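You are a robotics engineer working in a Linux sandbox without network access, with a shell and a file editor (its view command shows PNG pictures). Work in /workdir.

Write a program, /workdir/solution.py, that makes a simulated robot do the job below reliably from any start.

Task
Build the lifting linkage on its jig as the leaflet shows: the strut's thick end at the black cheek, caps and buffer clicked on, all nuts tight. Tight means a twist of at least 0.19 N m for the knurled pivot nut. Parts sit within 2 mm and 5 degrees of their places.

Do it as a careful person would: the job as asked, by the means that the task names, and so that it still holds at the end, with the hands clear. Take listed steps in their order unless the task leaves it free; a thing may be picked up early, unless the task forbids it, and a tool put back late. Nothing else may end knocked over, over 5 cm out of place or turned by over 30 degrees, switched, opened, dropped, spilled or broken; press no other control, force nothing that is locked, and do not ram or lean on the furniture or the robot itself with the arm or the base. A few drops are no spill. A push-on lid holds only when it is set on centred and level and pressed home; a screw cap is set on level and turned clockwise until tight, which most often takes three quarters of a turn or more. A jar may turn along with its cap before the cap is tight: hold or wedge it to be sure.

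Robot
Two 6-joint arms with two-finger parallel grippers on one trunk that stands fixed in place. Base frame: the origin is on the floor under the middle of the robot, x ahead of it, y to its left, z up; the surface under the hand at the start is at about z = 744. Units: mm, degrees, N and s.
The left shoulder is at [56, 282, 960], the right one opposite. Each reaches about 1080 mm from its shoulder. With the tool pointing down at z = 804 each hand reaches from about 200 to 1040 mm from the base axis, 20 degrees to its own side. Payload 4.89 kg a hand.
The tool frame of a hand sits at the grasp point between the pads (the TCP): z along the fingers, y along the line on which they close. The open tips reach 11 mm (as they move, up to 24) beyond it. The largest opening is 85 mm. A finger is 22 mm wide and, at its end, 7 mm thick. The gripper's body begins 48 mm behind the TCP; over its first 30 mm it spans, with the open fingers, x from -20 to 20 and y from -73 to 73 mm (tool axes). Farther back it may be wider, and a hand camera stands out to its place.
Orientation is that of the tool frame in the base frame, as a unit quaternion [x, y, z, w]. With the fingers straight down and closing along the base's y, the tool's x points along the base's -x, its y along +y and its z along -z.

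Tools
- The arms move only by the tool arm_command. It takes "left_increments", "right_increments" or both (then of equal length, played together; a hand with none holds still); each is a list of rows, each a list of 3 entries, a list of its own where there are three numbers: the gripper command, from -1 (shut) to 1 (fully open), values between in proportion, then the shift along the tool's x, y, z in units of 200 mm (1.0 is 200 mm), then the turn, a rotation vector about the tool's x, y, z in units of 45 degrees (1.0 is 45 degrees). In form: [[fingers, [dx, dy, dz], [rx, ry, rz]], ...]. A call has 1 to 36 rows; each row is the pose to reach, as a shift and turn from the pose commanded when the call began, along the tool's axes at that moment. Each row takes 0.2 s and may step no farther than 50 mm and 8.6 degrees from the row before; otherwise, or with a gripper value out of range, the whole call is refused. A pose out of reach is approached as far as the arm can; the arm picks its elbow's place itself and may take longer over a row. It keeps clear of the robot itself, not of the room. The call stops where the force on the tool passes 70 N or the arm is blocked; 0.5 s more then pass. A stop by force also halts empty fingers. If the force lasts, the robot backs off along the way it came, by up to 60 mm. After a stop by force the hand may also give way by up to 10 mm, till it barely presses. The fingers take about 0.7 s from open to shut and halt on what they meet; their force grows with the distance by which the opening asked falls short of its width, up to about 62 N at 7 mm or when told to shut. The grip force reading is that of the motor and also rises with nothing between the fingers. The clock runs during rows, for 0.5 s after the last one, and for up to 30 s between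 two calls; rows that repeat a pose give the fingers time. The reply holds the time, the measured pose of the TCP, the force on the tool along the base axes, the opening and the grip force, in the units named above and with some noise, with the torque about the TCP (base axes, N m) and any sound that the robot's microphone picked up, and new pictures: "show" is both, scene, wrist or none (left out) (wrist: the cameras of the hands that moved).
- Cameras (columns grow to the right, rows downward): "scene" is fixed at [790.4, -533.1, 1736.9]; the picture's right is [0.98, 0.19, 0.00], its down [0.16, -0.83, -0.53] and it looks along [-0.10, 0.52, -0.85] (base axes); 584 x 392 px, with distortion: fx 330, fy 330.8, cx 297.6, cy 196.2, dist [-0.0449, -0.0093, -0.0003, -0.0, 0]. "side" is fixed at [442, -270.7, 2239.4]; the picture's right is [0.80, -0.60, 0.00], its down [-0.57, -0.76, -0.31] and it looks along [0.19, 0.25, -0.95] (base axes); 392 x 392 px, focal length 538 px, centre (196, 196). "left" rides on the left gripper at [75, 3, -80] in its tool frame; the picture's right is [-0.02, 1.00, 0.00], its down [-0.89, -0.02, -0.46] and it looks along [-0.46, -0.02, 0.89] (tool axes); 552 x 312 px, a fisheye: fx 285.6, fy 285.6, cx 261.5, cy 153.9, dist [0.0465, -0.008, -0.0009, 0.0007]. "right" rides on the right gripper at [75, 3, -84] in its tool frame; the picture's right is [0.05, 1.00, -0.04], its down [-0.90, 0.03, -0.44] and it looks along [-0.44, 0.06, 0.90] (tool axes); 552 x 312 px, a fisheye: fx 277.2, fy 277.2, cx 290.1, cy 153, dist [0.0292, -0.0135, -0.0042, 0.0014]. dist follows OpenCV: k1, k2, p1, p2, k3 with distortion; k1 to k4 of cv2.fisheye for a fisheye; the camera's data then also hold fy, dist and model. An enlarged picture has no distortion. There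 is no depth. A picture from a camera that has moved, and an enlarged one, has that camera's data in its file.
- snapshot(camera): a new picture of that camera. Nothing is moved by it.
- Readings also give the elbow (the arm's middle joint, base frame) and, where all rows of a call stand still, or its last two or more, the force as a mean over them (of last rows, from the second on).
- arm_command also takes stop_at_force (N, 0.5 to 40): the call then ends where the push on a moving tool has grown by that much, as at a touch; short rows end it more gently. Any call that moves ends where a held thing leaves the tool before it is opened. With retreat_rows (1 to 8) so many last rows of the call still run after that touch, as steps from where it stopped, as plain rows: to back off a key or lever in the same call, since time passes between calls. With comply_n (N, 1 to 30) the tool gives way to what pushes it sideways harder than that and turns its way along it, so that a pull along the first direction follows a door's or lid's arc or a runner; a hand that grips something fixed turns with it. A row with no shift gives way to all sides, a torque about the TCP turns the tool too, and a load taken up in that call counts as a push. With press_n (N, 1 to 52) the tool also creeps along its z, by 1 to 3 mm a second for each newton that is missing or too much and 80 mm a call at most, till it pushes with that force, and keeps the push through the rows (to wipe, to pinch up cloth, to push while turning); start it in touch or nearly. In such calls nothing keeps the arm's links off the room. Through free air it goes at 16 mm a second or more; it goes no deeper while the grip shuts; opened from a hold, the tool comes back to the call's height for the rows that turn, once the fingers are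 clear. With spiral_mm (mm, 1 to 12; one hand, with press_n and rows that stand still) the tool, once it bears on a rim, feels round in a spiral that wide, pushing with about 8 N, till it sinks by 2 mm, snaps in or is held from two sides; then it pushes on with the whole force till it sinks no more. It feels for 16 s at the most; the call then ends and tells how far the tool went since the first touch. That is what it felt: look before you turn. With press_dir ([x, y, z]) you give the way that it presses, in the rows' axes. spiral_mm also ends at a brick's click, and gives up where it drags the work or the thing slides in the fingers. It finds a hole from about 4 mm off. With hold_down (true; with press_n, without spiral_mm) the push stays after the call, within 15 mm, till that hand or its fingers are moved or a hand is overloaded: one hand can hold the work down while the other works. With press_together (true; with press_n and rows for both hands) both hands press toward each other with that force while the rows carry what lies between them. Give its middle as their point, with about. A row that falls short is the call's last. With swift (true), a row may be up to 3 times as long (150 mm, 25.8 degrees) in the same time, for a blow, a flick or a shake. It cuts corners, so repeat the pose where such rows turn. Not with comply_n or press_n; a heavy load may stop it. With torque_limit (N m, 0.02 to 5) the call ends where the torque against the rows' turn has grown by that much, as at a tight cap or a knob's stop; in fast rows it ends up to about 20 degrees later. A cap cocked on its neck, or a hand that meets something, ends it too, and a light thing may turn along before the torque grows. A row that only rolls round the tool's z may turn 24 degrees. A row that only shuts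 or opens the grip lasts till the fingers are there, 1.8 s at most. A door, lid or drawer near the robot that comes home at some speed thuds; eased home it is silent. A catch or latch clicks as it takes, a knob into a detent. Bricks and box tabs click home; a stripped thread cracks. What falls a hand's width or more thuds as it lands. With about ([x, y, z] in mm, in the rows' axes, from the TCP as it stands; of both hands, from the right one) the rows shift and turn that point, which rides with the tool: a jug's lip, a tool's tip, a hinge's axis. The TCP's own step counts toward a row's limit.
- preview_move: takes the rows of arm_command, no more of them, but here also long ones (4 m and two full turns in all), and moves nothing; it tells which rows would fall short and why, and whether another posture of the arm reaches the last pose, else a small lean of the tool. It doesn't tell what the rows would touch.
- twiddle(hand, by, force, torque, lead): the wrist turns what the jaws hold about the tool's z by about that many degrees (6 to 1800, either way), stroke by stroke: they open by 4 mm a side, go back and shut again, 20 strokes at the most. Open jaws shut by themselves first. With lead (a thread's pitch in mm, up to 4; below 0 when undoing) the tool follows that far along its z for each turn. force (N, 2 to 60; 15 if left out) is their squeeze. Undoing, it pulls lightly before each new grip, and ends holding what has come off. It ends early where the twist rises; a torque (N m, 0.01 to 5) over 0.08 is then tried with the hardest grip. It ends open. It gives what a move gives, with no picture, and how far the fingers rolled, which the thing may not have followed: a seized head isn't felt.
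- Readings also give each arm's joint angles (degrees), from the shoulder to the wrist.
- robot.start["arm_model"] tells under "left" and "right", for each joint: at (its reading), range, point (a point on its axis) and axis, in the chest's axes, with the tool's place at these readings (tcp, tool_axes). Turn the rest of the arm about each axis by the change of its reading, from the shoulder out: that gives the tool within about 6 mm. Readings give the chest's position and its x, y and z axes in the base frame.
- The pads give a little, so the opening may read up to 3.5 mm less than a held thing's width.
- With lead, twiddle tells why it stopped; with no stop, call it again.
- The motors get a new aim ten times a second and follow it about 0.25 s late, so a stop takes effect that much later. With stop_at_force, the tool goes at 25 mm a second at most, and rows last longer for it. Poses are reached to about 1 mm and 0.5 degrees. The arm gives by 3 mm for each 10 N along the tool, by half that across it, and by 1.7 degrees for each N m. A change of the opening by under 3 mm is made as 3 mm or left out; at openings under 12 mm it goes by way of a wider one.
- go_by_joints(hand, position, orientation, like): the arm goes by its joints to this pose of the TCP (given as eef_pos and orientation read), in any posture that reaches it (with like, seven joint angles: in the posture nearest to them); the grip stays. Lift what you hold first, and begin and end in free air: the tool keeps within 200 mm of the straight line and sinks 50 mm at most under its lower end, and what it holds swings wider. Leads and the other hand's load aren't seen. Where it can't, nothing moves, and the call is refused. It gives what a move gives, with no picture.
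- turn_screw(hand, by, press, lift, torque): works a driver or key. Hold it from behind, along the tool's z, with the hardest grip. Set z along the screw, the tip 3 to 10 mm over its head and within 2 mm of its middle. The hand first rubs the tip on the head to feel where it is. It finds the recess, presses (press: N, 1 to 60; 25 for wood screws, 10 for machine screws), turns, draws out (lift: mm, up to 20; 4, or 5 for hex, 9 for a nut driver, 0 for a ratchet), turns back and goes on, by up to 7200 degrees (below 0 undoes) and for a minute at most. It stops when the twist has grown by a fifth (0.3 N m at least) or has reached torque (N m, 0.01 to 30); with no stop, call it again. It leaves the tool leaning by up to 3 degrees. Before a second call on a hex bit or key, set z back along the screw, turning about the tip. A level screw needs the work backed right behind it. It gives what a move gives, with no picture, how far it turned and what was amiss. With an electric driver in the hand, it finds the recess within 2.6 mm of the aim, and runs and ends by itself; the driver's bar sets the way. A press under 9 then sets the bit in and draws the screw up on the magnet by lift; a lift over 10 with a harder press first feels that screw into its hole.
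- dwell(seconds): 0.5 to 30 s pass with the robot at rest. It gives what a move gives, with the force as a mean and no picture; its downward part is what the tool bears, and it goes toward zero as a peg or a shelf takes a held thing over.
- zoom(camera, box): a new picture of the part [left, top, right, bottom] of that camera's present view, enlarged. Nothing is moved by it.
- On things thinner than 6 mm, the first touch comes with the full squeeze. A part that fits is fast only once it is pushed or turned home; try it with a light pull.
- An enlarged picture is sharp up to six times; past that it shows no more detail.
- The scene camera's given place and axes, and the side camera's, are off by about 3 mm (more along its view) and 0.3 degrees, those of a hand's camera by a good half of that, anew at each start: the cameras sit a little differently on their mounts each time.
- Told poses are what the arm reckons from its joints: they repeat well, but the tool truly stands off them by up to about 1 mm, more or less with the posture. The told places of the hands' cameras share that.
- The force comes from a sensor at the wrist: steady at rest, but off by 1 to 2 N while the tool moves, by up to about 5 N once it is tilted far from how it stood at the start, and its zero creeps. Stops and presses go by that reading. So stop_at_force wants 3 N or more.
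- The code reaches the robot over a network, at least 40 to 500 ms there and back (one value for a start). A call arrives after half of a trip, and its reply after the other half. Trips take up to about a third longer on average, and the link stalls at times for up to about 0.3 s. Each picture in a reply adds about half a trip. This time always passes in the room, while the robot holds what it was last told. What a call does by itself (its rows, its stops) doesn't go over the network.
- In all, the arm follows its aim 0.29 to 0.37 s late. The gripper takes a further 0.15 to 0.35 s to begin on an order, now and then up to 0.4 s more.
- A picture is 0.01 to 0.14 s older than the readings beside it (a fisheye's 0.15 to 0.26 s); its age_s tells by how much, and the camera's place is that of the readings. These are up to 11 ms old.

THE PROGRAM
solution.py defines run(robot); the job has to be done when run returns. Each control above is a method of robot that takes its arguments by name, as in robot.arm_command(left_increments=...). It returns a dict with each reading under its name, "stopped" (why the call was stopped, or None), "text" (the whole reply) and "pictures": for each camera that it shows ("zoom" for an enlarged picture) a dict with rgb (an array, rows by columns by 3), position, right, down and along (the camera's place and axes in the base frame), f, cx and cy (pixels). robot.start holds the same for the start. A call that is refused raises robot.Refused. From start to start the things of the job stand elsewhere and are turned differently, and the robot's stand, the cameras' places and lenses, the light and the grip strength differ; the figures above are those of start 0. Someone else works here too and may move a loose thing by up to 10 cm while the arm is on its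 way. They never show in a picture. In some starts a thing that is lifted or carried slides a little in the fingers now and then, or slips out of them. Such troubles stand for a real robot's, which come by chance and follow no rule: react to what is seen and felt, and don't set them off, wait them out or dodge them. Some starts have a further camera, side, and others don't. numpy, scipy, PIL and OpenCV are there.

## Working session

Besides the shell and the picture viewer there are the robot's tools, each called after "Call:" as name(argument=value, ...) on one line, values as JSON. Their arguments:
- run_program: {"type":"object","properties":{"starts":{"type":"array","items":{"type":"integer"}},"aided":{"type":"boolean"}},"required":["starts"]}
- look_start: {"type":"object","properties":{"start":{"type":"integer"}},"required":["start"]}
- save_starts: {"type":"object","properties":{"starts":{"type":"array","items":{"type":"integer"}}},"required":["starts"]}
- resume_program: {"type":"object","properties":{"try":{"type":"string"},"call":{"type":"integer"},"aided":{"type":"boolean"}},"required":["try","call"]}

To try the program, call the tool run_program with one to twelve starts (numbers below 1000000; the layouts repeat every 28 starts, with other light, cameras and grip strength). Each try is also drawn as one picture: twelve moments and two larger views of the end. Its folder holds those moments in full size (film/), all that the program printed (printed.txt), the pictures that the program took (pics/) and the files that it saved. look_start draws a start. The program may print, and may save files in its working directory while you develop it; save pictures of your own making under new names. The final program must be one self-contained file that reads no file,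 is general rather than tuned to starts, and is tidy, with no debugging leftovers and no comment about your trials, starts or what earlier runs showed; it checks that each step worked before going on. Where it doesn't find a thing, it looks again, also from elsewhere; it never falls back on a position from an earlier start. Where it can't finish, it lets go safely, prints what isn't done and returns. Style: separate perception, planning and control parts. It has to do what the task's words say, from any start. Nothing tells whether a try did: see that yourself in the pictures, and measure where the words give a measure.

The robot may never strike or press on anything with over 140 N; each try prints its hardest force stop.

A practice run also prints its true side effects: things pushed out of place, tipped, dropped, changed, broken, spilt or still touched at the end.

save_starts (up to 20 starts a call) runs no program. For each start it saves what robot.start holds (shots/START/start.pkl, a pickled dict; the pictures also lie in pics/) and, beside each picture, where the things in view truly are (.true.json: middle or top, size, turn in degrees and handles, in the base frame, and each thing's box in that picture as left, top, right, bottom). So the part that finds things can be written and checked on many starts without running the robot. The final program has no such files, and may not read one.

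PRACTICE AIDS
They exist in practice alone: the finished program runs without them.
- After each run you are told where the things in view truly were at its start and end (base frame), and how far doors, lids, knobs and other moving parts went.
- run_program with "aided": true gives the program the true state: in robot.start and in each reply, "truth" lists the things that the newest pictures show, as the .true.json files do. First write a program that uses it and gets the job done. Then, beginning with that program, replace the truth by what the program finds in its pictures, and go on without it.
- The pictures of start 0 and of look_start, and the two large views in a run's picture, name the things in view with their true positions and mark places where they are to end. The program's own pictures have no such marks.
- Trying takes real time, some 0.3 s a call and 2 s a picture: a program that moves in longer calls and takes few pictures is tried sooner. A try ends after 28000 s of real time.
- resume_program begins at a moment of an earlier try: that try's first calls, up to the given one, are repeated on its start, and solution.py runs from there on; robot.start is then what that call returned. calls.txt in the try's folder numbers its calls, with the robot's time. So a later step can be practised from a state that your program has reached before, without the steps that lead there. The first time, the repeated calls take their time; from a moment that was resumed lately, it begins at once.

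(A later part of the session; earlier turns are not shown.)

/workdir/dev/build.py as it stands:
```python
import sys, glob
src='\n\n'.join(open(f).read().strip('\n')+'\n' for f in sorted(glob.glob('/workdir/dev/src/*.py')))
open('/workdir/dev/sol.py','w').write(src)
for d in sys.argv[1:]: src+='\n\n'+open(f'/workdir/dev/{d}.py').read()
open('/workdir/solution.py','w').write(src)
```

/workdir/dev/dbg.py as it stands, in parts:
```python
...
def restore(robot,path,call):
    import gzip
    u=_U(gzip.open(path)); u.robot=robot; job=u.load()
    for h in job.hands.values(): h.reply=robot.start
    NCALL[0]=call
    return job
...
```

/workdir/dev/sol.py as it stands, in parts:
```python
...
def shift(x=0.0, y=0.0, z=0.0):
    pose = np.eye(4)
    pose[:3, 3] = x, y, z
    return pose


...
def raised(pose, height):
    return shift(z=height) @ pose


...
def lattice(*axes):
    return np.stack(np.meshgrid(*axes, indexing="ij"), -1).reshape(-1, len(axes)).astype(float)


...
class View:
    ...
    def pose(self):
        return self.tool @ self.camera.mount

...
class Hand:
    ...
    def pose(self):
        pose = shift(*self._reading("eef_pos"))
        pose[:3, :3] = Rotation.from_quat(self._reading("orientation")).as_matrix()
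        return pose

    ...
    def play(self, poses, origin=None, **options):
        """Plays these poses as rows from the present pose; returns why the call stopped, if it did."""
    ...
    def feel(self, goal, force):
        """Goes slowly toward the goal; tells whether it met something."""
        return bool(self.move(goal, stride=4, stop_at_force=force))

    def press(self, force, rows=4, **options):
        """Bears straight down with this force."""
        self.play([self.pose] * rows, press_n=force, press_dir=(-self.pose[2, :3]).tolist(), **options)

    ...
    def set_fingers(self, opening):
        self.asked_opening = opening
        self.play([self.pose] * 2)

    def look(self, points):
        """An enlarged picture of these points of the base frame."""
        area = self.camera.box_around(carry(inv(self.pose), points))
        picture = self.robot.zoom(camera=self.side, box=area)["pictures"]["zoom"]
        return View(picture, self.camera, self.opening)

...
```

```bash
cd /workdir && awk '/^SEAT 3 /,/^SEAT 5 /' runs/027_start34/log.txt | cut -c1-260 | grep -v "^   F" | head -70
```

```text
SEAT 3 eye cap on the column stud call 139 cpu 43 {'snapshot': 1, 'arm_command': 159, 'zoom': 46} t= 250.3
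TROUBLE Trouble ('there is no way to its seat',)
 LEG right eye cap last cost 7.4 w 16 [ 629. -354.  747.] [-0. -8. -0.] -> [862.5  -7.  779.5] [ 8. -2. 76.]
  #140 arm r rows 10  t 254.2 r2 p [627.3, -355.5, 839.1] F [0.9, 0.4, 0.8] M [-0.07, 0.16, 0.01] o 22.9 0.1 
  #142 arm r rows 5  t 256.1 r1 p [627.8, -353.3, 795.6] F [0.3, 0.1, 0.2] M [-0.02, 0.04, 0.01] o 22.9 0.1 
  #144 arm r rows 6 {'stop_at_force': 6.0} t 258.1 r1 p [627.9, -354.1, 773.9] F [0.1, 0.2, 0.8] M [-0.03, 0.02, 0.01] o 22.9 0.1 
  #145 arm r rows 2  t 259.7 r1 p [627.9, -354.1, 773.8] F [0.0, 0.2, 0.7] M [-0.03, 0.02, 0.01] o 15.1 48.2 
  #147 arm r rows 5  t 261.6 r2 p [628.0, -354.2, 798.9] F [0.1, 0.1, 0.1] M [-0.04, 0.02, -0.01] o 15.1 49.4 
  #149 arm r rows 28  t 268.1 r6 p [863.5, -9.8, 844.5] F [0.4, 0.2, 0.1] M [-0.05, 0.06, -0.02] o 15.1 49.2 
  #152 arm r rows 4  t 270.0 r1 p [860.9, -8.7, 816.7] F [-0.1, -0.5, 0.9] M [0.04, 0.03, 0.02] o 15.1 48.4 
   gap 9.79
  #153 arm r rows 3 {'stop_at_force': 8.0} t 271.4 r1 p [861.2, -8.5, 807.9] F [-0.4, 0.1, 5.6] M [-0.07, 0.05, 0.0] o 15.1 49.3 
   gap 0.99
  #154 arm r rows 6 {'press_n': 52.0, 'press_dir': [0.15, 0.01, 0.99]} t 273.3 r3 p [861.7, -8.2, 803.6] F [-9.8, -1.3, 44.7] M [-0.08, 0.21, -0.02] o 15.1 48.6 
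  #155 arm r rows 4 {'press_n': 2.0, 'press_dir': [0.16, 0.02, 0.99]} t 274.8 r2 p [861.4, -8.6, 803.9] F [0.3, 1.7, 4.0] M [0.0, -0.08, -0.02] o 15.1 49.2 
   gap -3.01
  #156 arm r rows 2  t 276.4 r1 p [860.6, -8.5, 802.1] F [0.1, 0.4, 0.9] M [-0.07, 0.02, 0.0] o 22.4 0.1 
  #157 arm r rows 5  t 278.1 r1 p [860.4, -8.6, 837.3] F [-0.4, 0.8, -0.3] M [-0.1, -0.07, -0.01] o 22.4 0.0 
  #158 arm r rows 13  t 281.6 r2 p [860.2, -8.2, 832.9] F [0.0, 0.3, 0.8] M [-0.06, 0.02, 0.0] o 0.0 35.2 
  #159 arm r rows 5 {'stop_at_force': 6.0} t 283.3 r1 p [859.2, -8.5, 814.8] F [0.4, -0.1, 3.4] M [-0.03, 0.12, 0.02] o 0.0 39.0 
  #160 arm r rows 6 {'press_n': 52.0, 'press_dir': [0.14, -0.0, 0.99]} t 285.2 r2 p [859.6, -8.0, 812.5] F [-12.4, -5.7, 49.4] M [-0.15, 0.39, 0.01] o 0.0 39.0 
  #161 arm r rows 4 {'press_n': 2.0, 'press_dir': [0.15, -0.0, 0.99]} t 286.8 r2 p [859.6, -7.9, 814.4] F [-0.5, -0.3, 7.3] M [-0.1, 0.11, 0.01] o 0.0 38.5 
  #162 arm r rows 5  t 288.5 r1 p [859.2, -8.1, 855.8] F [0.9, 1.1, -0.4] M [-0.16, 0.11, -0.04] o 0.0 36.1 
   pushed [0.02]
SEAT 4 eye cap on the head stud call 162 cpu 44 {'snapshot': 1, 'arm_command': 189, 'zoom': 50} t= 288.5
TROUBLE Trouble ('there is no way to its seat',)
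  #163 arm r rows 20  t 295.4 r4 p [418.8, -558.5, 1089.3] F [-0.1, 1.0, 0.5] M [-0.16, 0.0, 0.0] o 0.0 35.8 
 LEG left eye cap stop cost 16.5 w 16 [796. 396. 746.] [ 0. -0.  0.] -> [735.8 -59.7 746.5] [ -0.  -0. -30.]
  #164 arm l rows 16  t 299.4 r3 p [795.8, 396.0, 836.4] F [-0.4, 0.1, 0.0] M [-0.02, -0.06, -0.03] o 22.9 0.1 
  #166 arm l rows 5  t 301.3 r1 p [795.5, 396.2, 794.2] F [0.1, 0.1, 0.2] M [0.01, 0.02, -0.02] o 22.9 0.1 
  #168 arm l rows 6 {'stop_at_force': 6.0} t 303.4 r1 p [795.8, 395.1, 772.1] F [0.3, 0.0, 0.3] M [-0.01, 0.05, -0.03] o 22.9 0.1 
  #169 arm l rows 2  t 305.1 r1 p [795.8, 395.1, 772.2] F [0.1, -0.2, 0.3] M [0.03, 0.01, -0.02] o 15.6 48.8 
  #171 arm l rows 5  t 307.0 r2 p [795.9, 394.9, 797.3] F [0.2, 0.4, -0.2] M [-0.08, 0.03, -0.07] o 15.6 48.9 
  #173 arm l rows 28  t 313.6 r6 p [736.4, -59.5, 803.9] F [0.1, 0.3, -0.1] M [-0.04, 0.02, -0.04] o 15.6 48.9 
  #175 arm l rows 9 {'stop_at_force': 5.0} t 316.3 r2 p [736.1, -59.4, 772.3] F [-0.1, -0.1, 1.5] M [0.07, 0.04, -0.02] o 15.6 49.0 
  #176 arm l rows 2  t 318.2 r1 p [736.2, -59.5, 771.3] F [0.1, -0.2, 0.1] M [0.04, 0.0, 0.0] o 22.4 0.1 
  #177 arm l rows 5  t 320.0 r1 p [736.1, -59.3, 806.4] F [-0.2, -0.2, -1.0] M [0.03, -0.02, -0.04] o 22.4 0.0 
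  #178 arm l rows 20  t 325.2 r3 p [420.7, 560.3, 1089.9] F [0.3, 0.4, 0.1] M [-0.05, 0.03, -0.03] o 22.4 0.0 
 LEG right eye cap last cost 3.4 w 16 [736. -60. 746.] [ -0.  -0. -30.] -> [ 822.5 -248.5  779.5] [ -0.   0. -29.]
  #179 arm r rows 20  t 330.3 r2 p [735.0, -61.7, 834.7] F [0.1, -0.5, 1.2] M [0.07, 0.02, 0.01] o 22.9 0.1 
  #181 arm r rows 5  t 332.2 r1 p [736.2, -60.1, 793.8] F [0.2, -0.3, 1.6] M [0.03, 0.03, 0.04] o 22.9 0.0 
  #183 arm r rows 6 {'stop_at_force': 6.0} t 334.3 r1 p [735.0, -59.3, 772.3] F [0.1, -0.4, 1.2] M [0.06, 0.03, 0.03] o 22.9 0.1 
  #184 arm r rows 2  t 336.1 r1 p [735.0, -59.4, 772.3] F [0.0, -0.1, 1.9] M [0.02, 0.01, 0.02] o 15.6 48.8 
  #186 arm r rows 5  t 337.9 r1 p [734.8, -59.5, 796.9] F [0.0, -0.1, 0.5] M [0.01, 0.01, 0.0] o 15.6 49.4 
  #188 arm r rows 16  t 342.1 r3 p [820.4, -248.6, 844.7] F [0.2, 0.4, 1.1] M [-0.07, 0.03, -0.01] o 15.6 49.1 
  #191 arm r rows 4  t 343.9 r1 p [820.9, -248.2, 815.0] F [0.4, -0.5, 1.1] M [0.07, 0.05, 0.0] o 15.6 48.8 
  #192 arm r rows 3  t 345.2 r1 p [822.0, -248.1, 814.9] F [-0.1, -0.2, 0.9] M [0.03, -0.02, 0.01] o 15.6 49.3 
  #193 arm r rows 3  t 346.6 r1 p [821.8, -247.9, 816.1] F [0.2, 0.6, 0.9] M [-0.07, 0.04, 0.01] o 15.6 48.5 
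   gap 10.38
  #194 arm r rows 3 {'stop_at_force': 8.0} t 348.1 r2 p [822.4, -248.2, 806.6] F [-0.1, 0.5, 1.4] M [-0.06, -0.02, 0.02] o 15.6 48.7 stopped in row 3 (right hand): the force on the tool changed by as much as was asked; the commanded pose now lies on the row's 
   gap 0.88
  #195 arm r rows 6 {'press_n': 52.0, 'press_dir': [-0.01, -0.0, 1.0]} t 350.0 r3 p [822.6, -248.5, 803.4] F [-11.0, -4.2, 48.6] M [0.04, 0.3, -0.07] o 15.6 48.7 heard: snap
  #196 arm r rows 4 {'press_n': 2.0, 'press_dir': [0.01, -0.01, 1.0]} t 351.6 r3 p [822.2, -248.2, 803.5] F [0.0, -0.6, 3.6] M [0.03, -0.02, -0.11] o 15.6 49.0 
   gap -2.22
  #197 arm r rows 2  t 353.1 r2 p [822.1, -248.1, 803.3] F [0.1, 1.0, 3.4] M [-0.08, 0.1, 0.01] o 22.4 0.4 
  #198 arm r rows 5  t 354.9 r1 p [821.6, -248.0, 837.7] F [0.6, -0.1, 0.5] M [0.0, 0.1, 0.0] o 22.4 0.0 
SEAT 5 buffer on its peg call 200 cpu 48 {'snapshot': 1, 'arm_command': 236, 'zoom': 58} t= 354.9
```

```bash
cd /workdir && cat dev/src/37_scene.py; sed -n 1,140p dev/src/45_planner.py
```

```text
@dataclass(eq=False)
class Part:
    kind: Kind
    pose: np.ndarray
    seat: Seat = None               # where it has been built in

    @property
    def solids(self):
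        return self.kind.solids.at(self.pose)

    @property
    def points(self):
        return carry(self.pose, self.kind.skin)

    @property
    def middle(self):
        return carry(self.pose, self.kind.middle)

    @property
    def is_toppled(self):
        return self.kind.is_round and tilt_of(self.pose) > 40

    def is_over(self, pose):
        """Whether it would come into this pose by sinking straight down."""
        here = carry(self.pose, self.kind.footing)
        return not self.is_toppled and any(
            abs(here - carry(pose @ symmetry, self.kind.footing))[:, :2].max() < 2.5
            for symmetry in self.kind.symmetries)


class Scene:
    """What is known of the bench, the jig and the parts."""

    def __init__(self, jig, survey):
        self.jig = jig
        self.bench = jig[2, 3] - JIG_HEIGHT
        self.parts = []
        self.felt = Solids()
        self._take_in(survey)
        self.map_bench(survey)

    def map_bench(self, survey):
        """Maps the bare bench, and how high the things that are not parts may stand."""
        rim = carry(self.jig, JIG_RIM[:, :3])
        bare = survey.bare_bench(self.bench, np.vstack([rim] + [part.points for part in self.parts]))
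        top = survey.covered_by(np.argwhere(bare)[::50, ::-1] + survey.corner, 0)
        others = opened(top & ~bare, 3) & ~survey.covered_by(rim, 8)
        bulky = others.copy()
        for part in self.parts:
            under = survey.covered_by(part.points, 12)
            bulky &= ~under
            if not part.kind.rests[0]:
                bare |= under & others
                others &= ~under
        depth = inland(opened(bulky, 25))
        self.corner = survey.corner
        self.room = inland(bare)
        self.leeway = inland(top & (depth == 0)) - inland(~top) - depth     # from its edge and tall things
        self.relief = np.float32(np.where(depth > 0, np.minimum(80 + 2.5 * depth, 300),
                                          5 * opened(others, 5)))

    def _take_in(self, survey):
        """Adds the parts that the survey shows lying the right way up."""
        for kind in KINDS:
            for fit in survey.find(kind, self.bench + np.array(kind.rests)):
                part = Part(kind, fit.pose)
                if fit.support > kind.least_support and self.missing(kind) and self.is_new(part):
                    self._add(part)

    def _add(self, part):
        """Adds a part, no lower than the bench lets it lie."""
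        part.pose = raised(part.pose, max(self.bench - part.points[:, 2].min(), 0))
        self.parts.append(part)

    def is_new(self, part):
        """Whether this part would lie where nothing else is known to be."""
        inside = carry(part.pose, part.kind.footing - 2.5 * UP)
        return np.mean(self.solids().distance(inside) < 1) < 0.3 and all(
            norm((other.middle - part.middle) * (1, 1, 0.4)) > 12
            for other in self.loose() if abs(other.kind.radius - part.kind.radius) < 40)

    def misfit(self, part):
        """By how many mm this part would float in the air or be sunk into something."""
        gap = self.solids().distance(part.points).min()
        fixed = JIG_SOLIDS.at(self.jig) + union(other.solids for other in self.parts if other.seat)
        over_bench = part.points[:, 2].min() - self.bench
        stand = 22 if sample(self.relief, part.points[:, :2] - self.corner).any() else 0
        return max(-fixed.distance(part.points).min(), -over_bench, min(gap, over_bench - stand), 0)

    def confirm(self, part, views):
        """Takes in a supposed part, as these close views show it to lie; tells whether they bear it out."""
        kind = part.kind
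        fit = identify(views, kind, part.pose, self.solids().near(part.middle, kind.radius + 64))
        upside_down = kind is NUT and fit.pose[2, 2] < 0
        part.pose = fit.pose @ shift(*2 * kind.middle) @ turn(x=180) if upside_down else fit.pose
        log('   INSPECT', kind.name, place_of(part.pose).round(), 'sup %.2f n %d tilt %.0f z %.1f'%(fit.support, fit.seen, tilt_of(fit.pose), part.points[:,2].min()-self.bench), self.is_new(part), self.misfit(part)<3.5, kind.is_round or colours_agree(views, kind, part.pose))
        is_there = (fit.support > kind.least_close_support + 0.05 and fit.seen > 60
                    and (kind.is_round or colours_agree(views, kind, part.pose))
                    and self.is_new(part) and self.misfit(part) < 3.5)
        if is_there:
            self._add(part)
        return is_there

    def gone_from(self, survey, place):
        """The loose parts near this place that the survey does not show where they were."""
        fits = {part: survey.fit(part.kind, part.pose)
                for part in self.loose() if norm(part.middle - place) < 200}
        return [part for part, fit in fits.items() if fit.seen and fit.support < 0.8 * part.kind.least_support
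                or abs(carry(fit.pose, part.kind.skin) - part.points)[:, :2].max() > 3]

    def suspects(self, survey, kind):
        """Poses near which a lost part of this kind may lie, the likeliest first."""
        heights = self.bench + np.arange(0, 56, 5 if kind.is_round else 10)
        if kind in (CAP, BUFFER, BUSH):
            fits = survey.find_by_hue(kind, heights)
        else:
            fits = [fit for fit in survey.find(kind, heights, 8) if self.is_new(Part(kind, fit.pose))]
            fits.sort(key=lambda fit: self.misfit(Part(kind, fit.pose)) / 60 - fit.support)
        known = [part for part in self.parts if part.kind is kind or {kind, part.kind} == {BUFFER, BUSH}]
        chosen = []
        for part in (Part(kind, fit.pose) for fit in fits):
            on_bench = sample(self.leeway, part.points[:, :2] - self.corner).min() > -min(kind.radius + 10, 40)
            if on_bench and all(norm((other.middle - part.middle)[:2]) > 14 for other in known + chosen):
                chosen.append(part)
        return [part.pose for part in chosen]

    def missing(self, kind):
        return kind.count - sum(part.kind is kind for part in self.parts)

    def is_filled(self, seat):
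        return any(part.seat is seat for part in self.parts)

    def loose(self, kind=None):
        return [part for part in self.parts if part.seat is None and kind in (None, part.kind)]

    def in_the_way_of(self, seat):
        """The loose parts that lie where this seat's part has to go."""
        space = seat.kind.solids.at(self.jig @ seat.pose)
        return [part for part in self.loose() if space.distance(part.points).min() < 6]

    def crowding(self, parts):
        """The two loose parts that lie closest to these, if they lie within a finger's width."""
        space = union(part.solids for part in parts)
        gaps = {part: space.distance(part.points).min() for part in self.loose() if part not in parts}
        return [part for part in sorted(gaps, key=gaps.get)[:2] if gaps[part] < 22]

    def solids(self, without=None):
        return JIG_SOLIDS.at(self.jig) + union(part.solids for part in self.parts if part is not without)

    def heights(self, without):
        """A map of how high over the bench things stand."""
        heights = np.zeros_like(self.relief)
        prisms = [carry(pose, lattice(*zip(-half, half))) for pose, half, _ in self.solids(without).prisms]
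        for corners in sorted(prisms, key=lambda corners: corners[:, 2].max()):
            hull = cv2.convexHull(np.int32(corners[:, :2] - self.corner))
            cv2.fillConvexPoly(heights, hull, corners[:, 2].max() - self.bench)
        return np.maximum(heights, self.relief)

    def free_room(self, without):
        """A map of how far the bench is bare around each place."""
        return np.minimum(self.room, inland(self.heights(without) == 0))

    def over_ground(self, points):
        """How far each point is above the bench or what else stands on it."""
        return points[:, 2] - self.bench - sample(self.relief, points[:, :2] - self.corner)

    def floor_under(self, points):
        """The height of the flat, bare surface that lies under all these points, if there is one."""
        if sample(self.room, points[:, :2] - self.corner).min() > 18:
            return self.bench
        on_jig = (abs(carry(inv(self.jig), points)[:, :2]) < (85, 68)).all()
        return self.jig[2, 3] if on_jig else None

    def assembly_edges(self, without=None):
        """The edges of the jig and of what is built on it, in the jig's frame."""
        return np.vstack([JIG_MARKS] + [edges_at(part.seat.pose, part.kind.edges)
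                                        for part in self.parts if part.seat and part is not without])
@dataclass
class Leg:
    """One carry: a hand takes a part by a grasp and brings it to its seat or to a stop on the way."""
    part: Part
    side: str
    grasp: Grasp
    taken_as: np.ndarray            # the symmetry under which the part is taken
    goal: np.ndarray                # the pose to which the part, taken so, is brought
    is_last: bool
    cost: float


class Planner:
    """Chooses hands, grasps, stops and ways that are within reach and clear of other things."""

    STOP_COST = 12.0

    def __init__(self, scene, reaches):
        self.scene, self.reaches = scene, reaches

    def _hold_cost(self, side, tool, grasp, others, most_lean):
        lean = np.degrees(np.arccos(np.clip(-tool[2, 2], -1, 1)))
        if lean > most_lean or tool[0, 0] > 0.7:
            return np.inf
        spare = self.reaches[side].spare(hovering(tool))
        if spare < 5:
            return np.inf
        points = carry(tool, grasp.points)
        gaps = others.distance(np.vstack([points, points + 5 * UP, points + 14 * UP]))
        if gaps.min() < 0.4 or self.scene.over_ground(points).min() < -1:
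            return np.inf
        beside = gaps[len(points):]
        return (lean / 8 + (lean / 14) ** 2 + 1.5 * (1 + tool[0, 0]) ** 2 + 40 / spare + grasp.cost / 2
                + 12 * np.exp(-beside.min() / 1.5) + 0.05 * np.exp(-beside / 6).sum())

    def _costs(self, part, pose, most_lean=52.0):
        """For each hand, grasp and symmetry, the cost of holding the part at this pose."""
        kind = part.kind
        others = (self.scene.solids(without=part) + self.scene.felt).near(place_of(pose), 130)
        return np.array([[self._hold_cost(side, pose @ symmetry @ grasp.tool, grasp, others, most_lean)
                          for symmetry in kind.symmetries]
                         for side, grasp in product(self.reaches, kind.grasps)])

    def _stops(self, part, toward, on_jig):
        """Poses in which the part can be set down: some between the arms, some on its way to a point."""
        scene, kind = self.scene, part.kind
        others, stops = scene.solids(without=part), []
        headings = [0] if kind.is_round else [heading(part.pose), heading(scene.jig), heading(scene.jig) + 90]
        places = carry(scene.jig, lattice(np.r_[-600:601:20], np.r_[-320:161:20], [0]))
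        shared = np.array([min(toward[0], 700), 0, toward[2]])
        for aim, angle in product((shared, (place_of(part.pose) + toward) / 2), headings):
            chosen = []
            for x, y, _ in places[norm((places - aim) * (1, 1.5, 0), axis=1).argsort()]:
                if len(chosen) * len(headings) >= 5:
                    break
                pose = shift(x, y, -kind.skin[:, 2].min()) @ turn(z=angle)
                floor = scene.floor_under(carry(pose, kind.footing))
                taken = any(norm(place_of(other)[:2] - (x, y)) < 50 for other in chosen)
                if taken or floor is None or floor > scene.bench and not on_jig:
                    continue
                points = carry(raised(pose, floor), kind.skin)
                points[:, 2] = points[:, 2].clip(floor + 9)
                if others.distance(points).min() > 8 and scene.over_ground(points).min() > 0:
                    chosen.append(raised(pose, floor))
            stops += chosen
        return [stop @ turn(x=roll) for stop, roll in product(stops, kind.rolls or [0])]

    def next_leg(self, part, goal):
        """The first carry of the cheapest way to the goal; without a goal, to the bare bench."""
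        kind = part.kind
        if part.is_toppled:
            return self._righting_leg(part)
        here = self._costs(part, part.pose)
        ends, there = [], []
        if goal is not None:
            ends, there = [goal], [self._costs(part, goal, 25.0 if kind is NUT else 52.0)]
        if not there or (here.min(1) + there[0].min(1)).min() > here.min() + there[0].min() + self.STOP_COST:
            stops = self._stops(part, place_of(part.pose if goal is None else goal), goal is not None)
            ends += stops
            there += [self._costs(part, stop) for stop in stops]
        if not ends:
            return None
        holding = np.min(there, axis=2)
        onward = np.zeros(len(ends))
        if goal is not None:
            onward[1:] = np.inf
            for _ in range(3):
                to_go = (holding + onward[:, None]).min(0)
                onward[1:] = (holding[1:] + to_go).min(1) + self.STOP_COST
        totals = here.min(1) + holding + onward[:, None]
        end, hold = np.unravel_index(totals.argmin(), totals.shape)
        if np.isinf(totals[end, hold]):
            return None
        side, grasp = list(product(self.reaches, kind.grasps))[hold]
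        return Leg(part, side, grasp, kind.symmetries[here[hold].argmin()],
                   ends[end] @ kind.symmetries[there[end][hold].argmin()],
                   goal is not None and end == 0, totals[end, hold])

    def best_leg(self, parts, goal=None):
        """The next carry of the one among these parts that is easiest to bring to the goal."""
        legs = filter(None, (self.next_leg(part, goal) for part in parts))
        return min(legs, key=lambda leg: leg.cost + norm(place_of(leg.goal) - leg.part.middle) / 120,
                   default=None)

    def _toppled_grasps(self, part):
        """Grasps of a round part that lies on its side or its head: across it, or by its two ends."""
        kind, width, axis = part.kind, part.kind.grasps[0].width, part.pose[:3, 2]
        waist = lattice([0], [0], np.arange(0, 26, 0.5))
        waist = waist[abs(kind.solids.distance(waist + (width / 2, 0, 0))) < 0.2]
        yaws = np.degrees(np.arctan2(axis[1], axis[0])) + np.arange(0, 360, 20 if axis[2] < -0.99 else 180)
        foot, fingers = shift(*part.middle[:2], part.points[:, 2].min()), finger_points(width + 2)
        slack = 7 + (2 * kind.radius - width if axis[2] < -0.5 else 0)
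        for yaw, pitch, aside, height in product(yaws, range(-36, 55, 9), range(-9, 10, 3), (1.5, 5, 11)):
            tool = (inv(part.pose) @ foot @ turn(z=yaw)
                    @ tool_pose((aside, 0, height + 11 * abs(np.sin(np.radians(pitch)))), 0, pitch)
                    @ shift(z=-tip_reach(width)))
            x, _, z = carry(inv(tool), waist).T
            covered = np.sum((abs(x) < 10.5) & (z < tip_reach(width) - 0.5)) / 2
            if covered >= 3 and kind.solids.distance(carry(tool, fingers)).min() > 0.9:
                yield Grasp(tool, width, 60 / covered, slack)
        length, (x, y, _) = kind.edges[:, 2].max(), part.pose[2, :3]
        for depth in (4, -width / 6):
            yield from grasps((0, 0, length / 2), length, -99, (-90, 90), (0, 20), depth, 20 - depth,
                              turn(z=np.degrees(np.arctan2(y, x))) @ turn(y=90))

    def _open_spots(self, part):
        """Three places on the bench with much room around them, not too far from this part."""
        scene, spots = self.scene, []
        places = lattice(np.r_[480:821:20], np.r_[-640:641:20], [scene.bench])
        merit = (sample(scene.free_room(part), places[:, :2] - scene.corner).clip(0, 90)
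                 - norm(places - part.middle, axis=1) / 12)
        for _ in range(3):
            spots.append(places[merit.argmax()])
            merit[norm(places - spots[-1], axis=1) < 50] = -np.inf
        return spots

    def _righting_leg(self, part):
        """A carry that turns a part from its head on to its side, or from its side on to its foot."""
        scene, best = self.scene, None
        wanted, leeway = (0, 8) if tilt_of(part.pose) < 135 else (90, 3)
```

```bash
cd /workdir && sed -n 157,163p runs/027_start34/calls.txt | cut -c1-200; cat > dev/drv.py <<'EOF'
def go(robot):
    job=restore(robot,'/workdir/runs/027_start34/state03.pkl',161)
    h=job.hands['right']; h.asked_opening=0; h.heard_snap=False
    h.press(52,6)
    h.press(52,10)
    for _ in range(3):
        h.play([raised(h.pose,-1.5)]*3)
    h.press(2,6)
    h.go(raised(h.pose,60))
EOF
python3 dev/build.py dbg drv
```

```text
157 278.1 s arm_command
158 281.6 s arm_command
159 283.3 s arm_command
160 285.2 s arm_command
161 286.8 s arm_command
162 288.5 s arm_command
163 295.4 s arm_command
```

Call:
resume_program(try="027_start34", call=161)

```text
start 34: the program ran to its end; ended at 299 s after 7 calls; force stops 0; side effects: none; picture: runs/032_start34/film.png
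truly, at the start (base frame, mm): pinned column cheek middle [890.0, 132.0, 775.0], turned 87.0 degrees; outer column cheek middle [935.0, 239.0, 762.0], turned 16.0 degrees; flanged bush middle [631.0, -419.0, 760.0], turned -55.0 degrees; flanged bush middle [720.0, -365.0, 760.0], turned -142.0 degrees; pinned head cheek middle [803.0, -431.0, 775.0], turned 58.0 degrees; outer head cheek middle [746.0, -543.0, 762.0], turned -22.0 degrees; flanged bush middle [594.0, -121.0, 760.0], turned -61.0 degrees; flanged bush middle [695.0, -108.0, 760.0], turned 99.0 degrees; gas strut middle [583.0, -306.0, 767.0], turned -117.0 degrees; linkage bar middle [675.0, 54.0, 758.0], turned -107.0 degrees; linkage bar middle [743.0, 92.0, 758.0], turned -108.0 degrees; eye cap middle [795.0, 396.0, 752.0], turned 95.0 degrees; knurled pivot nut middle [670.0, -293.0, 753.0], turned -88.0 degrees; knurled pivot nut middle [747.0, 314.0, 753.0], turned -86.0 degrees; eye cap middle [630.0, -354.0, 752.0], turned -79.0 degrees; knurled pivot nut middle [544.0, -484.0, 753.0], turned -147.0 degrees
truly, at the end (base frame, mm): pinned column cheek middle [877.0, 9.0, 785.0], turned -104.0 degrees; outer column cheek middle [935.0, 239.0, 762.0], turned 16.0 degrees; flanged bush middle [631.0, -419.0, 760.0], turned -55.0 degrees; flanged bush middle [720.0, -365.0, 760.0], turned -142.0 degrees; pinned head cheek middle [809.0, -263.0, 785.0], turned -104.0 degrees; outer head cheek middle [746.0, -543.0, 762.0], turned -22.0 degrees; flanged bush middle [594.0, -121.0, 760.0], turned -61.0 degrees; flanged bush middle [695.0, -108.0, 760.0], turned 99.0 degrees; gas strut middle [843.0, -127.0, 776.0], turned -99.0 degrees; linkage bar middle [675.0, 54.0, 758.0], turned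 -107.0 degrees; linkage bar middle [743.0, 92.0, 758.0], turned -108.0 degrees; eye cap middle [795.0, 396.0, 752.0], turned 95.0 degrees; knurled pivot nut middle [670.0, -293.0, 753.0], turned -88.0 degrees; knurled pivot nut middle [747.0, 314.0, 753.0], turned -86.0 degrees; eye cap middle [863.0, -6.0, 786.0], turned -3.0 degrees; knurled pivot nut middle [544.0, -484.0, 753.0], turned -147.0 degrees
```

```bash
cd /workdir && cut -c1-300 runs/032_start34/log.txt; grep -h -B3 "pushed" runs/0{27,31}_start*/log.txt | grep -E "snap|pushed" | cut -c1-220 | head -40
```

```text
  #162 arm r rows 6 {'press_n': 52.0, 'press_dir': [0.14, -0.0, 0.99]} t 288.8 r3 p [859.5, -7.7, 812.6] F [-11.7, -5.4, 50.4] M [-0.22, 0.58, 0.0] o 0.0 39.6 
  #163 arm r rows 10 {'press_n': 52.0, 'press_dir': [0.15, -0.0, 0.99]} t 291.5 r4 p [859.6, -7.6, 812.6] F [-12.2, -5.4, 52.0] M [-0.23, 0.58, 0.0] o 0.0 39.2 
  #164 arm r rows 3  t 292.9 r2 p [859.6, -7.4, 812.5] F [-13.3, -5.6, 55.0] M [-0.25, 0.6, 0.0] o 0.0 39.2 
  #165 arm r rows 3  t 294.2 r2 p [859.5, -7.3, 812.5] F [-13.5, -5.7, 56.7] M [-0.28, 0.64, -0.01] o 0.0 38.8 
  #166 arm r rows 3  t 295.5 r2 p [859.5, -7.2, 812.5] F [-14.6, -6.5, 60.2] M [-0.29, 0.64, 0.0] o 0.0 38.7 
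  #167 arm r rows 6 {'press_n': 2.0, 'press_dir': [0.15, -0.0, 0.99]} t 297.5 r3 p [859.9, -7.6, 814.7] F [-0.1, 0.1, 3.4] M [-0.05, 0.06, 0.01] o 0.0 38.5 
  #168 arm r rows 4  t 299.0 r1 p [859.8, -7.7, 873.6] F [0.0, 0.2, -0.2] M [-0.02, 0.0, -0.01] o 0.0 35.6 
END real 16 cpu 1 mem 123
   pushed [ 1.91 -0.56]
   pushed [-0.39 -0.36]
   pushed [ 1.81 -0.46]
   pushed [-0.39 -0.66]
   pushed [ 0.09 -0.22]
   pushed [11.99  2.78]
   pushed [ 1.59 -0.12]
   pushed [ 0.69 -0.42]
   pushed [-0.41 -0.52]
   pushed [-0.13 -0.23]
   pushed [-0.33 -0.53]
   pushed [-0.53 -0.73]
   pushed [-0.09 -0.29]
   pushed [0.02]
   pushed [-1.26  0.15]
   pushed [-0.62]
  #168 arm l rows 6 {'press_n': 52.0, 'press_dir': [0.0, -0.0, 1.0]} t 321.5 r2 p [801.6, 35.0, 802.6] F [-13.4, 6.3, 50.3] M [0.1, 0.4, 0.01] o 0.0 23.1 heard: snap
   pushed [0.07]
  #192 arm r rows 6 {'press_n': 52.0, 'press_dir': [-0.0, -0.0, 1.0]} t 363.0 r2 p [811.5, -207.8, 801.6] F [-16.5, -3.5, 50.9] M [-0.03, 0.37, -0.01] o 0.0 22.9 heard: snap
   pushed [-0.08]
  #218 arm l rows 6 {'press_n': 52.0, 'press_dir': [0.0, 0.0, 1.0]} t 410.1 r3 p [812.6, 66.2, 798.3] F [-15.1, 5.9, 50.3] M [0.14, 0.37, 0.01] o 0.0 22.9 heard: snap
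   pushed [0.47]
   pushed [ 0.97 -0.48]
   pushed [-0.13 -0.58]
   pushed [-0.23 -0.43]
   pushed [-0.32 -0.61]
   pushed [ 1.78 -0.07]
   pushed [-0.52 -0.27]
   pushed [ 0.25 -0.38]
   pushed [ 2.25 -0.08]
   pushed [-0.25 -0.68]
   pushed [ 1.85 -0.18]
   pushed [-0.35 -0.28]
   pushed [-0.1]
  #153 arm r rows 6 {'press_n': 52.0, 'press_dir': [-0.0, -0.0, 1.0]} t 300.7 r3 p [765.0, -83.6, 803.3] F [-13.1, -3.7, 49.1] M [0.0, 0.3, 0.02] o 0.0 43.6 heard: snap
   pushed [0.24]
  #178 arm r rows 6 {'press_n': 52.0, 'press_dir': [-0.0, -0.0, 1.0]} t 344.9 r3 p [731.7, -326.1, 803.2] F [-13.0, 0.9, 49.2] M [0.12, 0.3, 0.02] o 0.0 43.7 heard: snap
   pushed [0.14]
   pushed [0.14 0.04]
   pushed [ 2.24 -0.06]
```

```bash
cd /workdir && sed -n 140,279p dev/src/45_planner.py; cat > dev/drv.py <<'EOF'
def go(robot):
    job=restore(robot,'/workdir/runs/027_start34/state03.pkl',161)
    h=job.hands['right']; h.asked_opening=0; h.heard_snap=False
    T=h.pose.copy()
    h.go(raised(h.pose,40))
    h.set_fingers(60)
    h.look(np.array([861,-8,785])+lattice((-22,22),(-22,22),[0]))
    h.set_fingers(23)
    G=shift(860.8,-8.5,807.0); G[:3,:3]=T[:3,:3]
    h.go(raised(G,20)); h.feel(G,6)
    h.set_fingers(0)
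    h.feel(raised(h.pose,10),4)
    h.play([h.pose]*3)
    h.look(np.array([861,-8,790])+lattice((-22,22),(-22,22),[0]))
EOF
python3 dev/build.py dbg drv
```

```text
        wanted, leeway = (0, 8) if tilt_of(part.pose) < 135 else (90, 3)
        others, plain = scene.solids(without=part) + scene.felt, part.kind.grasps[0]
        spots, holds = self._open_spots(part), list(self._toppled_grasps(part))

        def cost_of(side, tool, grasp):
            return self._hold_cost(side, tool, grasp, others.near(place_of(tool), 130), 55)

        for side in self.reaches:
            ends = []
            for pitch in (-38, -30, -20, 0, 20, 30, 38, 46, 54):
                tools = [tool_pose(spot, yaw, pitch) for spot in spots for yaw in range(-90, 91, 30)]
                tools = [raised(tool, scene.bench + 1 - carry(tool, plain.points)[:, 2].min())
                         for tool in tools]
                ends.append(min(((cost_of(side, tool, plain), tool) for tool in tools), key=itemgetter(0)))
            for grasp in holds:
                taking = cost_of(side, part.pose @ grasp.tool, grasp)
                for setting, tool in ends if np.isfinite(taking) else ():
                    goal = tool @ inv(grasp.tool)
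                    fall = carry(goal, part.kind.skin)[:, 2].min() - scene.bench
                    cost = (taking + setting + self.STOP_COST + max(fall, 0) ** 2 / 4
                            + ((tilt_of(goal) - wanted) / leeway) ** 2)
                    if cost < (best.cost if best else np.inf):
                        best = Leg(part, side, grasp, np.eye(4), raised(goal, max(-fall, 0)), False, cost)
        return best

    def push(self, part, point, opening):
        """The hand and the tool pose with which to bear down on this point of a part."""
        others = self.scene.solids(without=part).near(point, 130)
        options = product(self.reaches, grasps(point, opening, point[2], range(0, 360, 15), (0, 8, 16), 0))
        cost, side, grasp = min(((self._hold_cost(side, raised(grasp.tool, 1), grasp, others, 90), side, grasp)
                                 for side, grasp in options), key=itemgetter(0))
        return (side, grasp.tool) if np.isfinite(cost) else None

    def stroke(self, side, part, pose, grasp):
        """The angles between which a hand can turn a nut that it holds at this pose."""
        others = self.scene.solids(without=part).near(place_of(pose), 130)

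        def farthest(way):
            for angle in range(5, 180, 5):
                tool = pose @ turn(z=way * angle) @ grasp.tool
                if tool[0, 0] > 0.35 or np.isinf(self._hold_cost(side, tool, grasp, others, 90)):
                    break
            return way * (angle - 5)

        first, last = farthest(1), farthest(-1)
        excess = max(first - last - 176, 0) / 2
        return first - excess, last + excess

    def way_out(self, part, tool, grasp):
        """The level shift after which the held part can rise without catching on another thing."""
        others = self.scene.solids(without=part).near(place_of(part.pose), part.kind.radius + 60)
        points = np.vstack([part.points, carry(tool, finger_points(grasp.width))]) + 1.5 * UP
        allowed = others.distance(points).clip(None, 2.5) - 0.7

        def overlap(slide):
            steps = [slide / 2] + [slide + height * UP for height in range(0, 41, 4)]
            return max((allowed - others.distance(points + step)).max() for step in steps)

        stay = np.zeros(3)
        if overlap(stay) <= 0:
            return stay
        return min([stay, *slides((6, 12, 20, 30, 45))], key=lambda slide: max(overlap(slide), 0) + norm(slide) / 40)

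    def drag(self, part):
        """A hand, its pose on top of a part that no grasp gets at, and a shift that draws the part into the open."""
        scene = self.scene
        touch = self.push(part, np.r_[part.middle[:2], part.points[:, 2].max()], 0)
        if touch is None:
            return None
        side, tool = touch
        others = scene.solids(without=part).near(part.middle, part.kind.radius + 100)
        points = np.vstack([part.points, carry(tool, finger_points(0))]) + 3 * UP
        allowed = others.distance(points).clip(None, 2.5) - 0.7

        def is_open(slide):
            return (all((others.distance(points + share * slide) > allowed).all() for share in np.r_[0.1:1:10j])
                    and sample(scene.leeway, (part.points + slide)[:, :2] - scene.corner).min() > 15
                    and self.reaches[side].spare(hovering(moved(tool, slide))) > 5)

        def closeness(slide):
            return np.exp(-others.distance(points + slide) / 15).mean() + norm(slide) / 2000

        slide = min(filter(is_open, slides((15, 25, 40, 60))), key=closeness, default=None)
        return None if slide is None else (side, tool, slide)

    def route(self, side, start, end):
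        """Corners of a way for an empty hand, above all parts and round taller things."""
        points = finger_points(50)[::3]
        hang = max(pose[2, 3] - carry(pose, points)[:, 2].min() for pose in (start, end))
        level = self.scene.jig[2, 3] + 70 + hang
        above = [raised(pose, max(0.0, level - pose[2, 3])) for pose in (start, end)]

        def fault(corners):
            path = path_through(corners, 30)
            return (sum(self.scene.over_ground(carry(pose, points)).min() < 10 for pose in path)
                    + sum(self.reaches[side].spare(pose) < 0 for pose in path))

        options = [above]
        for back in (40, 80, 140, 200) if fault(above) else ():
            options.append([above[0], *(moved(pose, (-back, 0, 0)) for pose in above), above[1]])
        return [*min(options, key=fault), end]

    def _bends(self, side, start, end, toll):
        """The tool poses at the bends of the cheapest way over this map of costs."""
        ends = np.array([place_of(start), place_of(end)])
        spans = [np.arange(low - 120, high + 121, 35) for low, high in np.sort(ends[:, :2], axis=0).T]
        middle = raised(between(start, end, 0.5), 40)
        places = [place for place in lattice(*spans, [middle[2, 3]])
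                  if self.reaches[side].spare(moved(middle, place - place_of(middle))) > 25]
        nodes = np.vstack([ends, *places])[:, :2] - self.scene.corner
        nodes = nodes[(np.arange(len(nodes)) < 2) | (sample(self.scene.room, nodes) > 10)]
        ways = nodes - nodes[:, None]
        costs = sum(sample(toll, nodes[:, None] + share * ways) for share in np.arange(0.5, 32) / 32)
        before = dijkstra(costs * norm(ways, axis=2) + 100, indices=1, return_predecessors=True)[1]
        chain = [0]
        while before[chain[-1]] >= 0:
            chain.append(before[chain[-1]])
        gone = np.cumsum(norm(np.diff(nodes[chain], axis=0), axis=1))
        bends = [between(start, end, length / gone[-1]) for length in gone[:-1]]
        for bend, node in zip(bends, chain[1:]):
            bend[:2, 3] = nodes[node] + self.scene.corner
        return bends

    def carrying_route(self, side, start, end, part, hold):
        """A way to above the end that keeps the held part low, and off other things as far as it can."""
        scene, kind = self.scene, part.kind
        heights = scene.heights(part)
        toll = (1 + 3 * np.exp(-scene.free_room(part) / 20) + 40 * np.exp(-scene.leeway.clip(0) / 35)
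                + cv2.GaussianBlur(heights, (0, 0), 8 + kind.radius / 8) / 6)
        bends = self._bends(side, start, end, toll) if kind.radius < 100 else []
        path = [start, start, *path_through([start, *bends, end], 22)]
        clear = np.maximum(cv2.dilate(heights, np.ones((21, 21))) + 10 + kind.radius / 12, 31)
        points = np.vstack([finger_points(50)[::2], carry(hold, kind.skin)])
        levels = []
        for pose in path:
            x, y, z = carry(pose, points).T
            levels.append(pose[2, 3] + (sample(clear, np.c_[x, y] - scene.corner) + scene.bench - z).max())
        levels[-1] = max(levels[-1], end[2, 3])
        levels = ndimage.grey_dilation(levels, structure=[-36, -18, 0, 0, 0, -18, -36])
        return [raised(pose, level - pose[2, 3]) for pose, level in zip(path, levels)]
```

Call:
resume_program(try="027_start34", call=161)

```text
start 34: the program ran to its end; ended at 300 s after 10 calls; force stops 0; side effects: lk head clip is still touched; picture: runs/033_start34/film.png
truly, at the start (base frame, mm): pinned column cheek middle [890.0, 132.0, 775.0], turned 87.0 degrees; outer column cheek middle [935.0, 239.0, 762.0], turned 16.0 degrees; flanged bush middle [631.0, -419.0, 760.0], turned -55.0 degrees; flanged bush middle [720.0, -365.0, 760.0], turned -142.0 degrees; pinned head cheek middle [803.0, -431.0, 775.0], turned 58.0 degrees; outer head cheek middle [746.0, -543.0, 762.0], turned -22.0 degrees; flanged bush middle [594.0, -121.0, 760.0], turned -61.0 degrees; flanged bush middle [695.0, -108.0, 760.0], turned 99.0 degrees; gas strut middle [583.0, -306.0, 767.0], turned -117.0 degrees; linkage bar middle [675.0, 54.0, 758.0], turned -107.0 degrees; linkage bar middle [743.0, 92.0, 758.0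], turned -108.0 degrees; eye cap middle [795.0, 396.0, 752.0], turned 95.0 degrees; knurled pivot nut middle [670.0, -293.0, 753.0], turned -88.0 degrees; knurled pivot nut middle [747.0, 314.0, 753.0], turned -86.0 degrees; eye cap middle [630.0, -354.0, 752.0], turned -79.0 degrees; knurled pivot nut middle [544.0, -484.0, 753.0], turned -147.0 degrees
truly, at the end (base frame, mm): pinned column cheek middle [877.0, 8.0, 785.0], turned -104.0 degrees; outer column cheek middle [935.0, 239.0, 762.0], turned 16.0 degrees; flanged bush middle [631.0, -419.0, 760.0], turned -55.0 degrees; flanged bush middle [720.0, -365.0, 760.0], turned -142.0 degrees; pinned head cheek middle [809.0, -263.0, 785.0], turned -104.0 degrees; outer head cheek middle [746.0, -543.0, 762.0], turned -22.0 degrees; flanged bush middle [594.0, -121.0, 760.0], turned -61.0 degrees; flanged bush middle [695.0, -108.0, 760.0], turned 99.0 degrees; gas strut middle [843.0, -127.0, 776.0], turned -99.0 degrees; linkage bar middle [675.0, 54.0, 758.0], turned -107.0 degrees; linkage bar middle [743.0, 92.0, 758.0], turned -108.0 degrees; eye cap middle [795.0, 396.0, 752.0], turned 95.0 degrees; knurled pivot nut middle [670.0, -293.0, 753.0], turned -88.0 degrees; knurled pivot nut middle [747.0, 314.0, 753.0], turned -86.0 degrees; eye cap middle [863.0, -7.0, 793.0], turned -5.0 degrees; knurled pivot nut middle [544.0, -484.0, 753.0], turned -147.0 degrees
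```

```bash
cd /workdir && cut -c1-300 runs/033_start34/log.txt; ls runs/033_start34/pics; python3 - <<'EOF'
import cv2,glob,numpy as np
fs=sorted(glob.glob('/workdir/runs/033_start34/pics/*.png'))[-2:]
ims=[cv2.imread(f) for f in fs]; print([i.shape for i in ims])
ims=[cv2.resize(i,(int(i.shape[1]*500/i.shape[0]),500)) for i in ims]
cv2.imwrite('/workdir/view/a.png',np.hstack(ims))
EOF
```

```text
  #162 arm r rows 3  t 288.2 r1 p [859.4, -8.0, 851.5] F [1.0, 1.0, 0.2] M [-0.13, 0.13, -0.02] o 0.0 35.8 
  #163 arm r rows 2  t 290.1 r1 p [859.4, -8.0, 851.4] F [0.8, 1.0, 0.3] M [-0.14, 0.1, -0.02] o 60.1 0.0 
  #165 arm r rows 2  t 291.9 r1 p [859.4, -8.0, 851.4] F [0.7, 1.0, 0.3] M [-0.13, 0.1, -0.01] o 23.1 0.1 
  #166 arm r rows 3  t 293.3 r1 p [860.7, -8.6, 827.0] F [0.4, 0.0, 0.6] M [-0.02, 0.09, 0.04] o 23.1 0.1 
  #167 arm r rows 6 {'stop_at_force': 6.0} t 295.2 r1 p [860.5, -8.6, 809.8] F [-0.8, 0.2, 5.3] M [-0.1, 0.06, -0.01] o 23.1 0.0 
  #168 arm r rows 2  t 296.8 r2 p [860.5, -8.1, 809.9] F [-0.9, 1.2, 5.8] M [-0.01, 0.01, 0.0] o 15.6 48.8 
  #169 arm r rows 3 {'stop_at_force': 4.0} t 298.1 r2 p [860.8, -7.9, 816.2] F [-0.5, 0.3, 0.4] M [-0.08, -0.06, -0.01] o 15.6 49.1 
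  #170 arm r rows 3  t 299.4 r1 p [860.8, -7.9, 816.2] F [-0.5, 0.2, -0.1] M [-0.05, -0.08, -0.01] o 15.6 49.2 
END real 11 cpu 1 mem 123
193_zoom.json
193_zoom.png
200_zoom.json
200_zoom.png
[(552, 552, 3), (552, 552, 3)]
```

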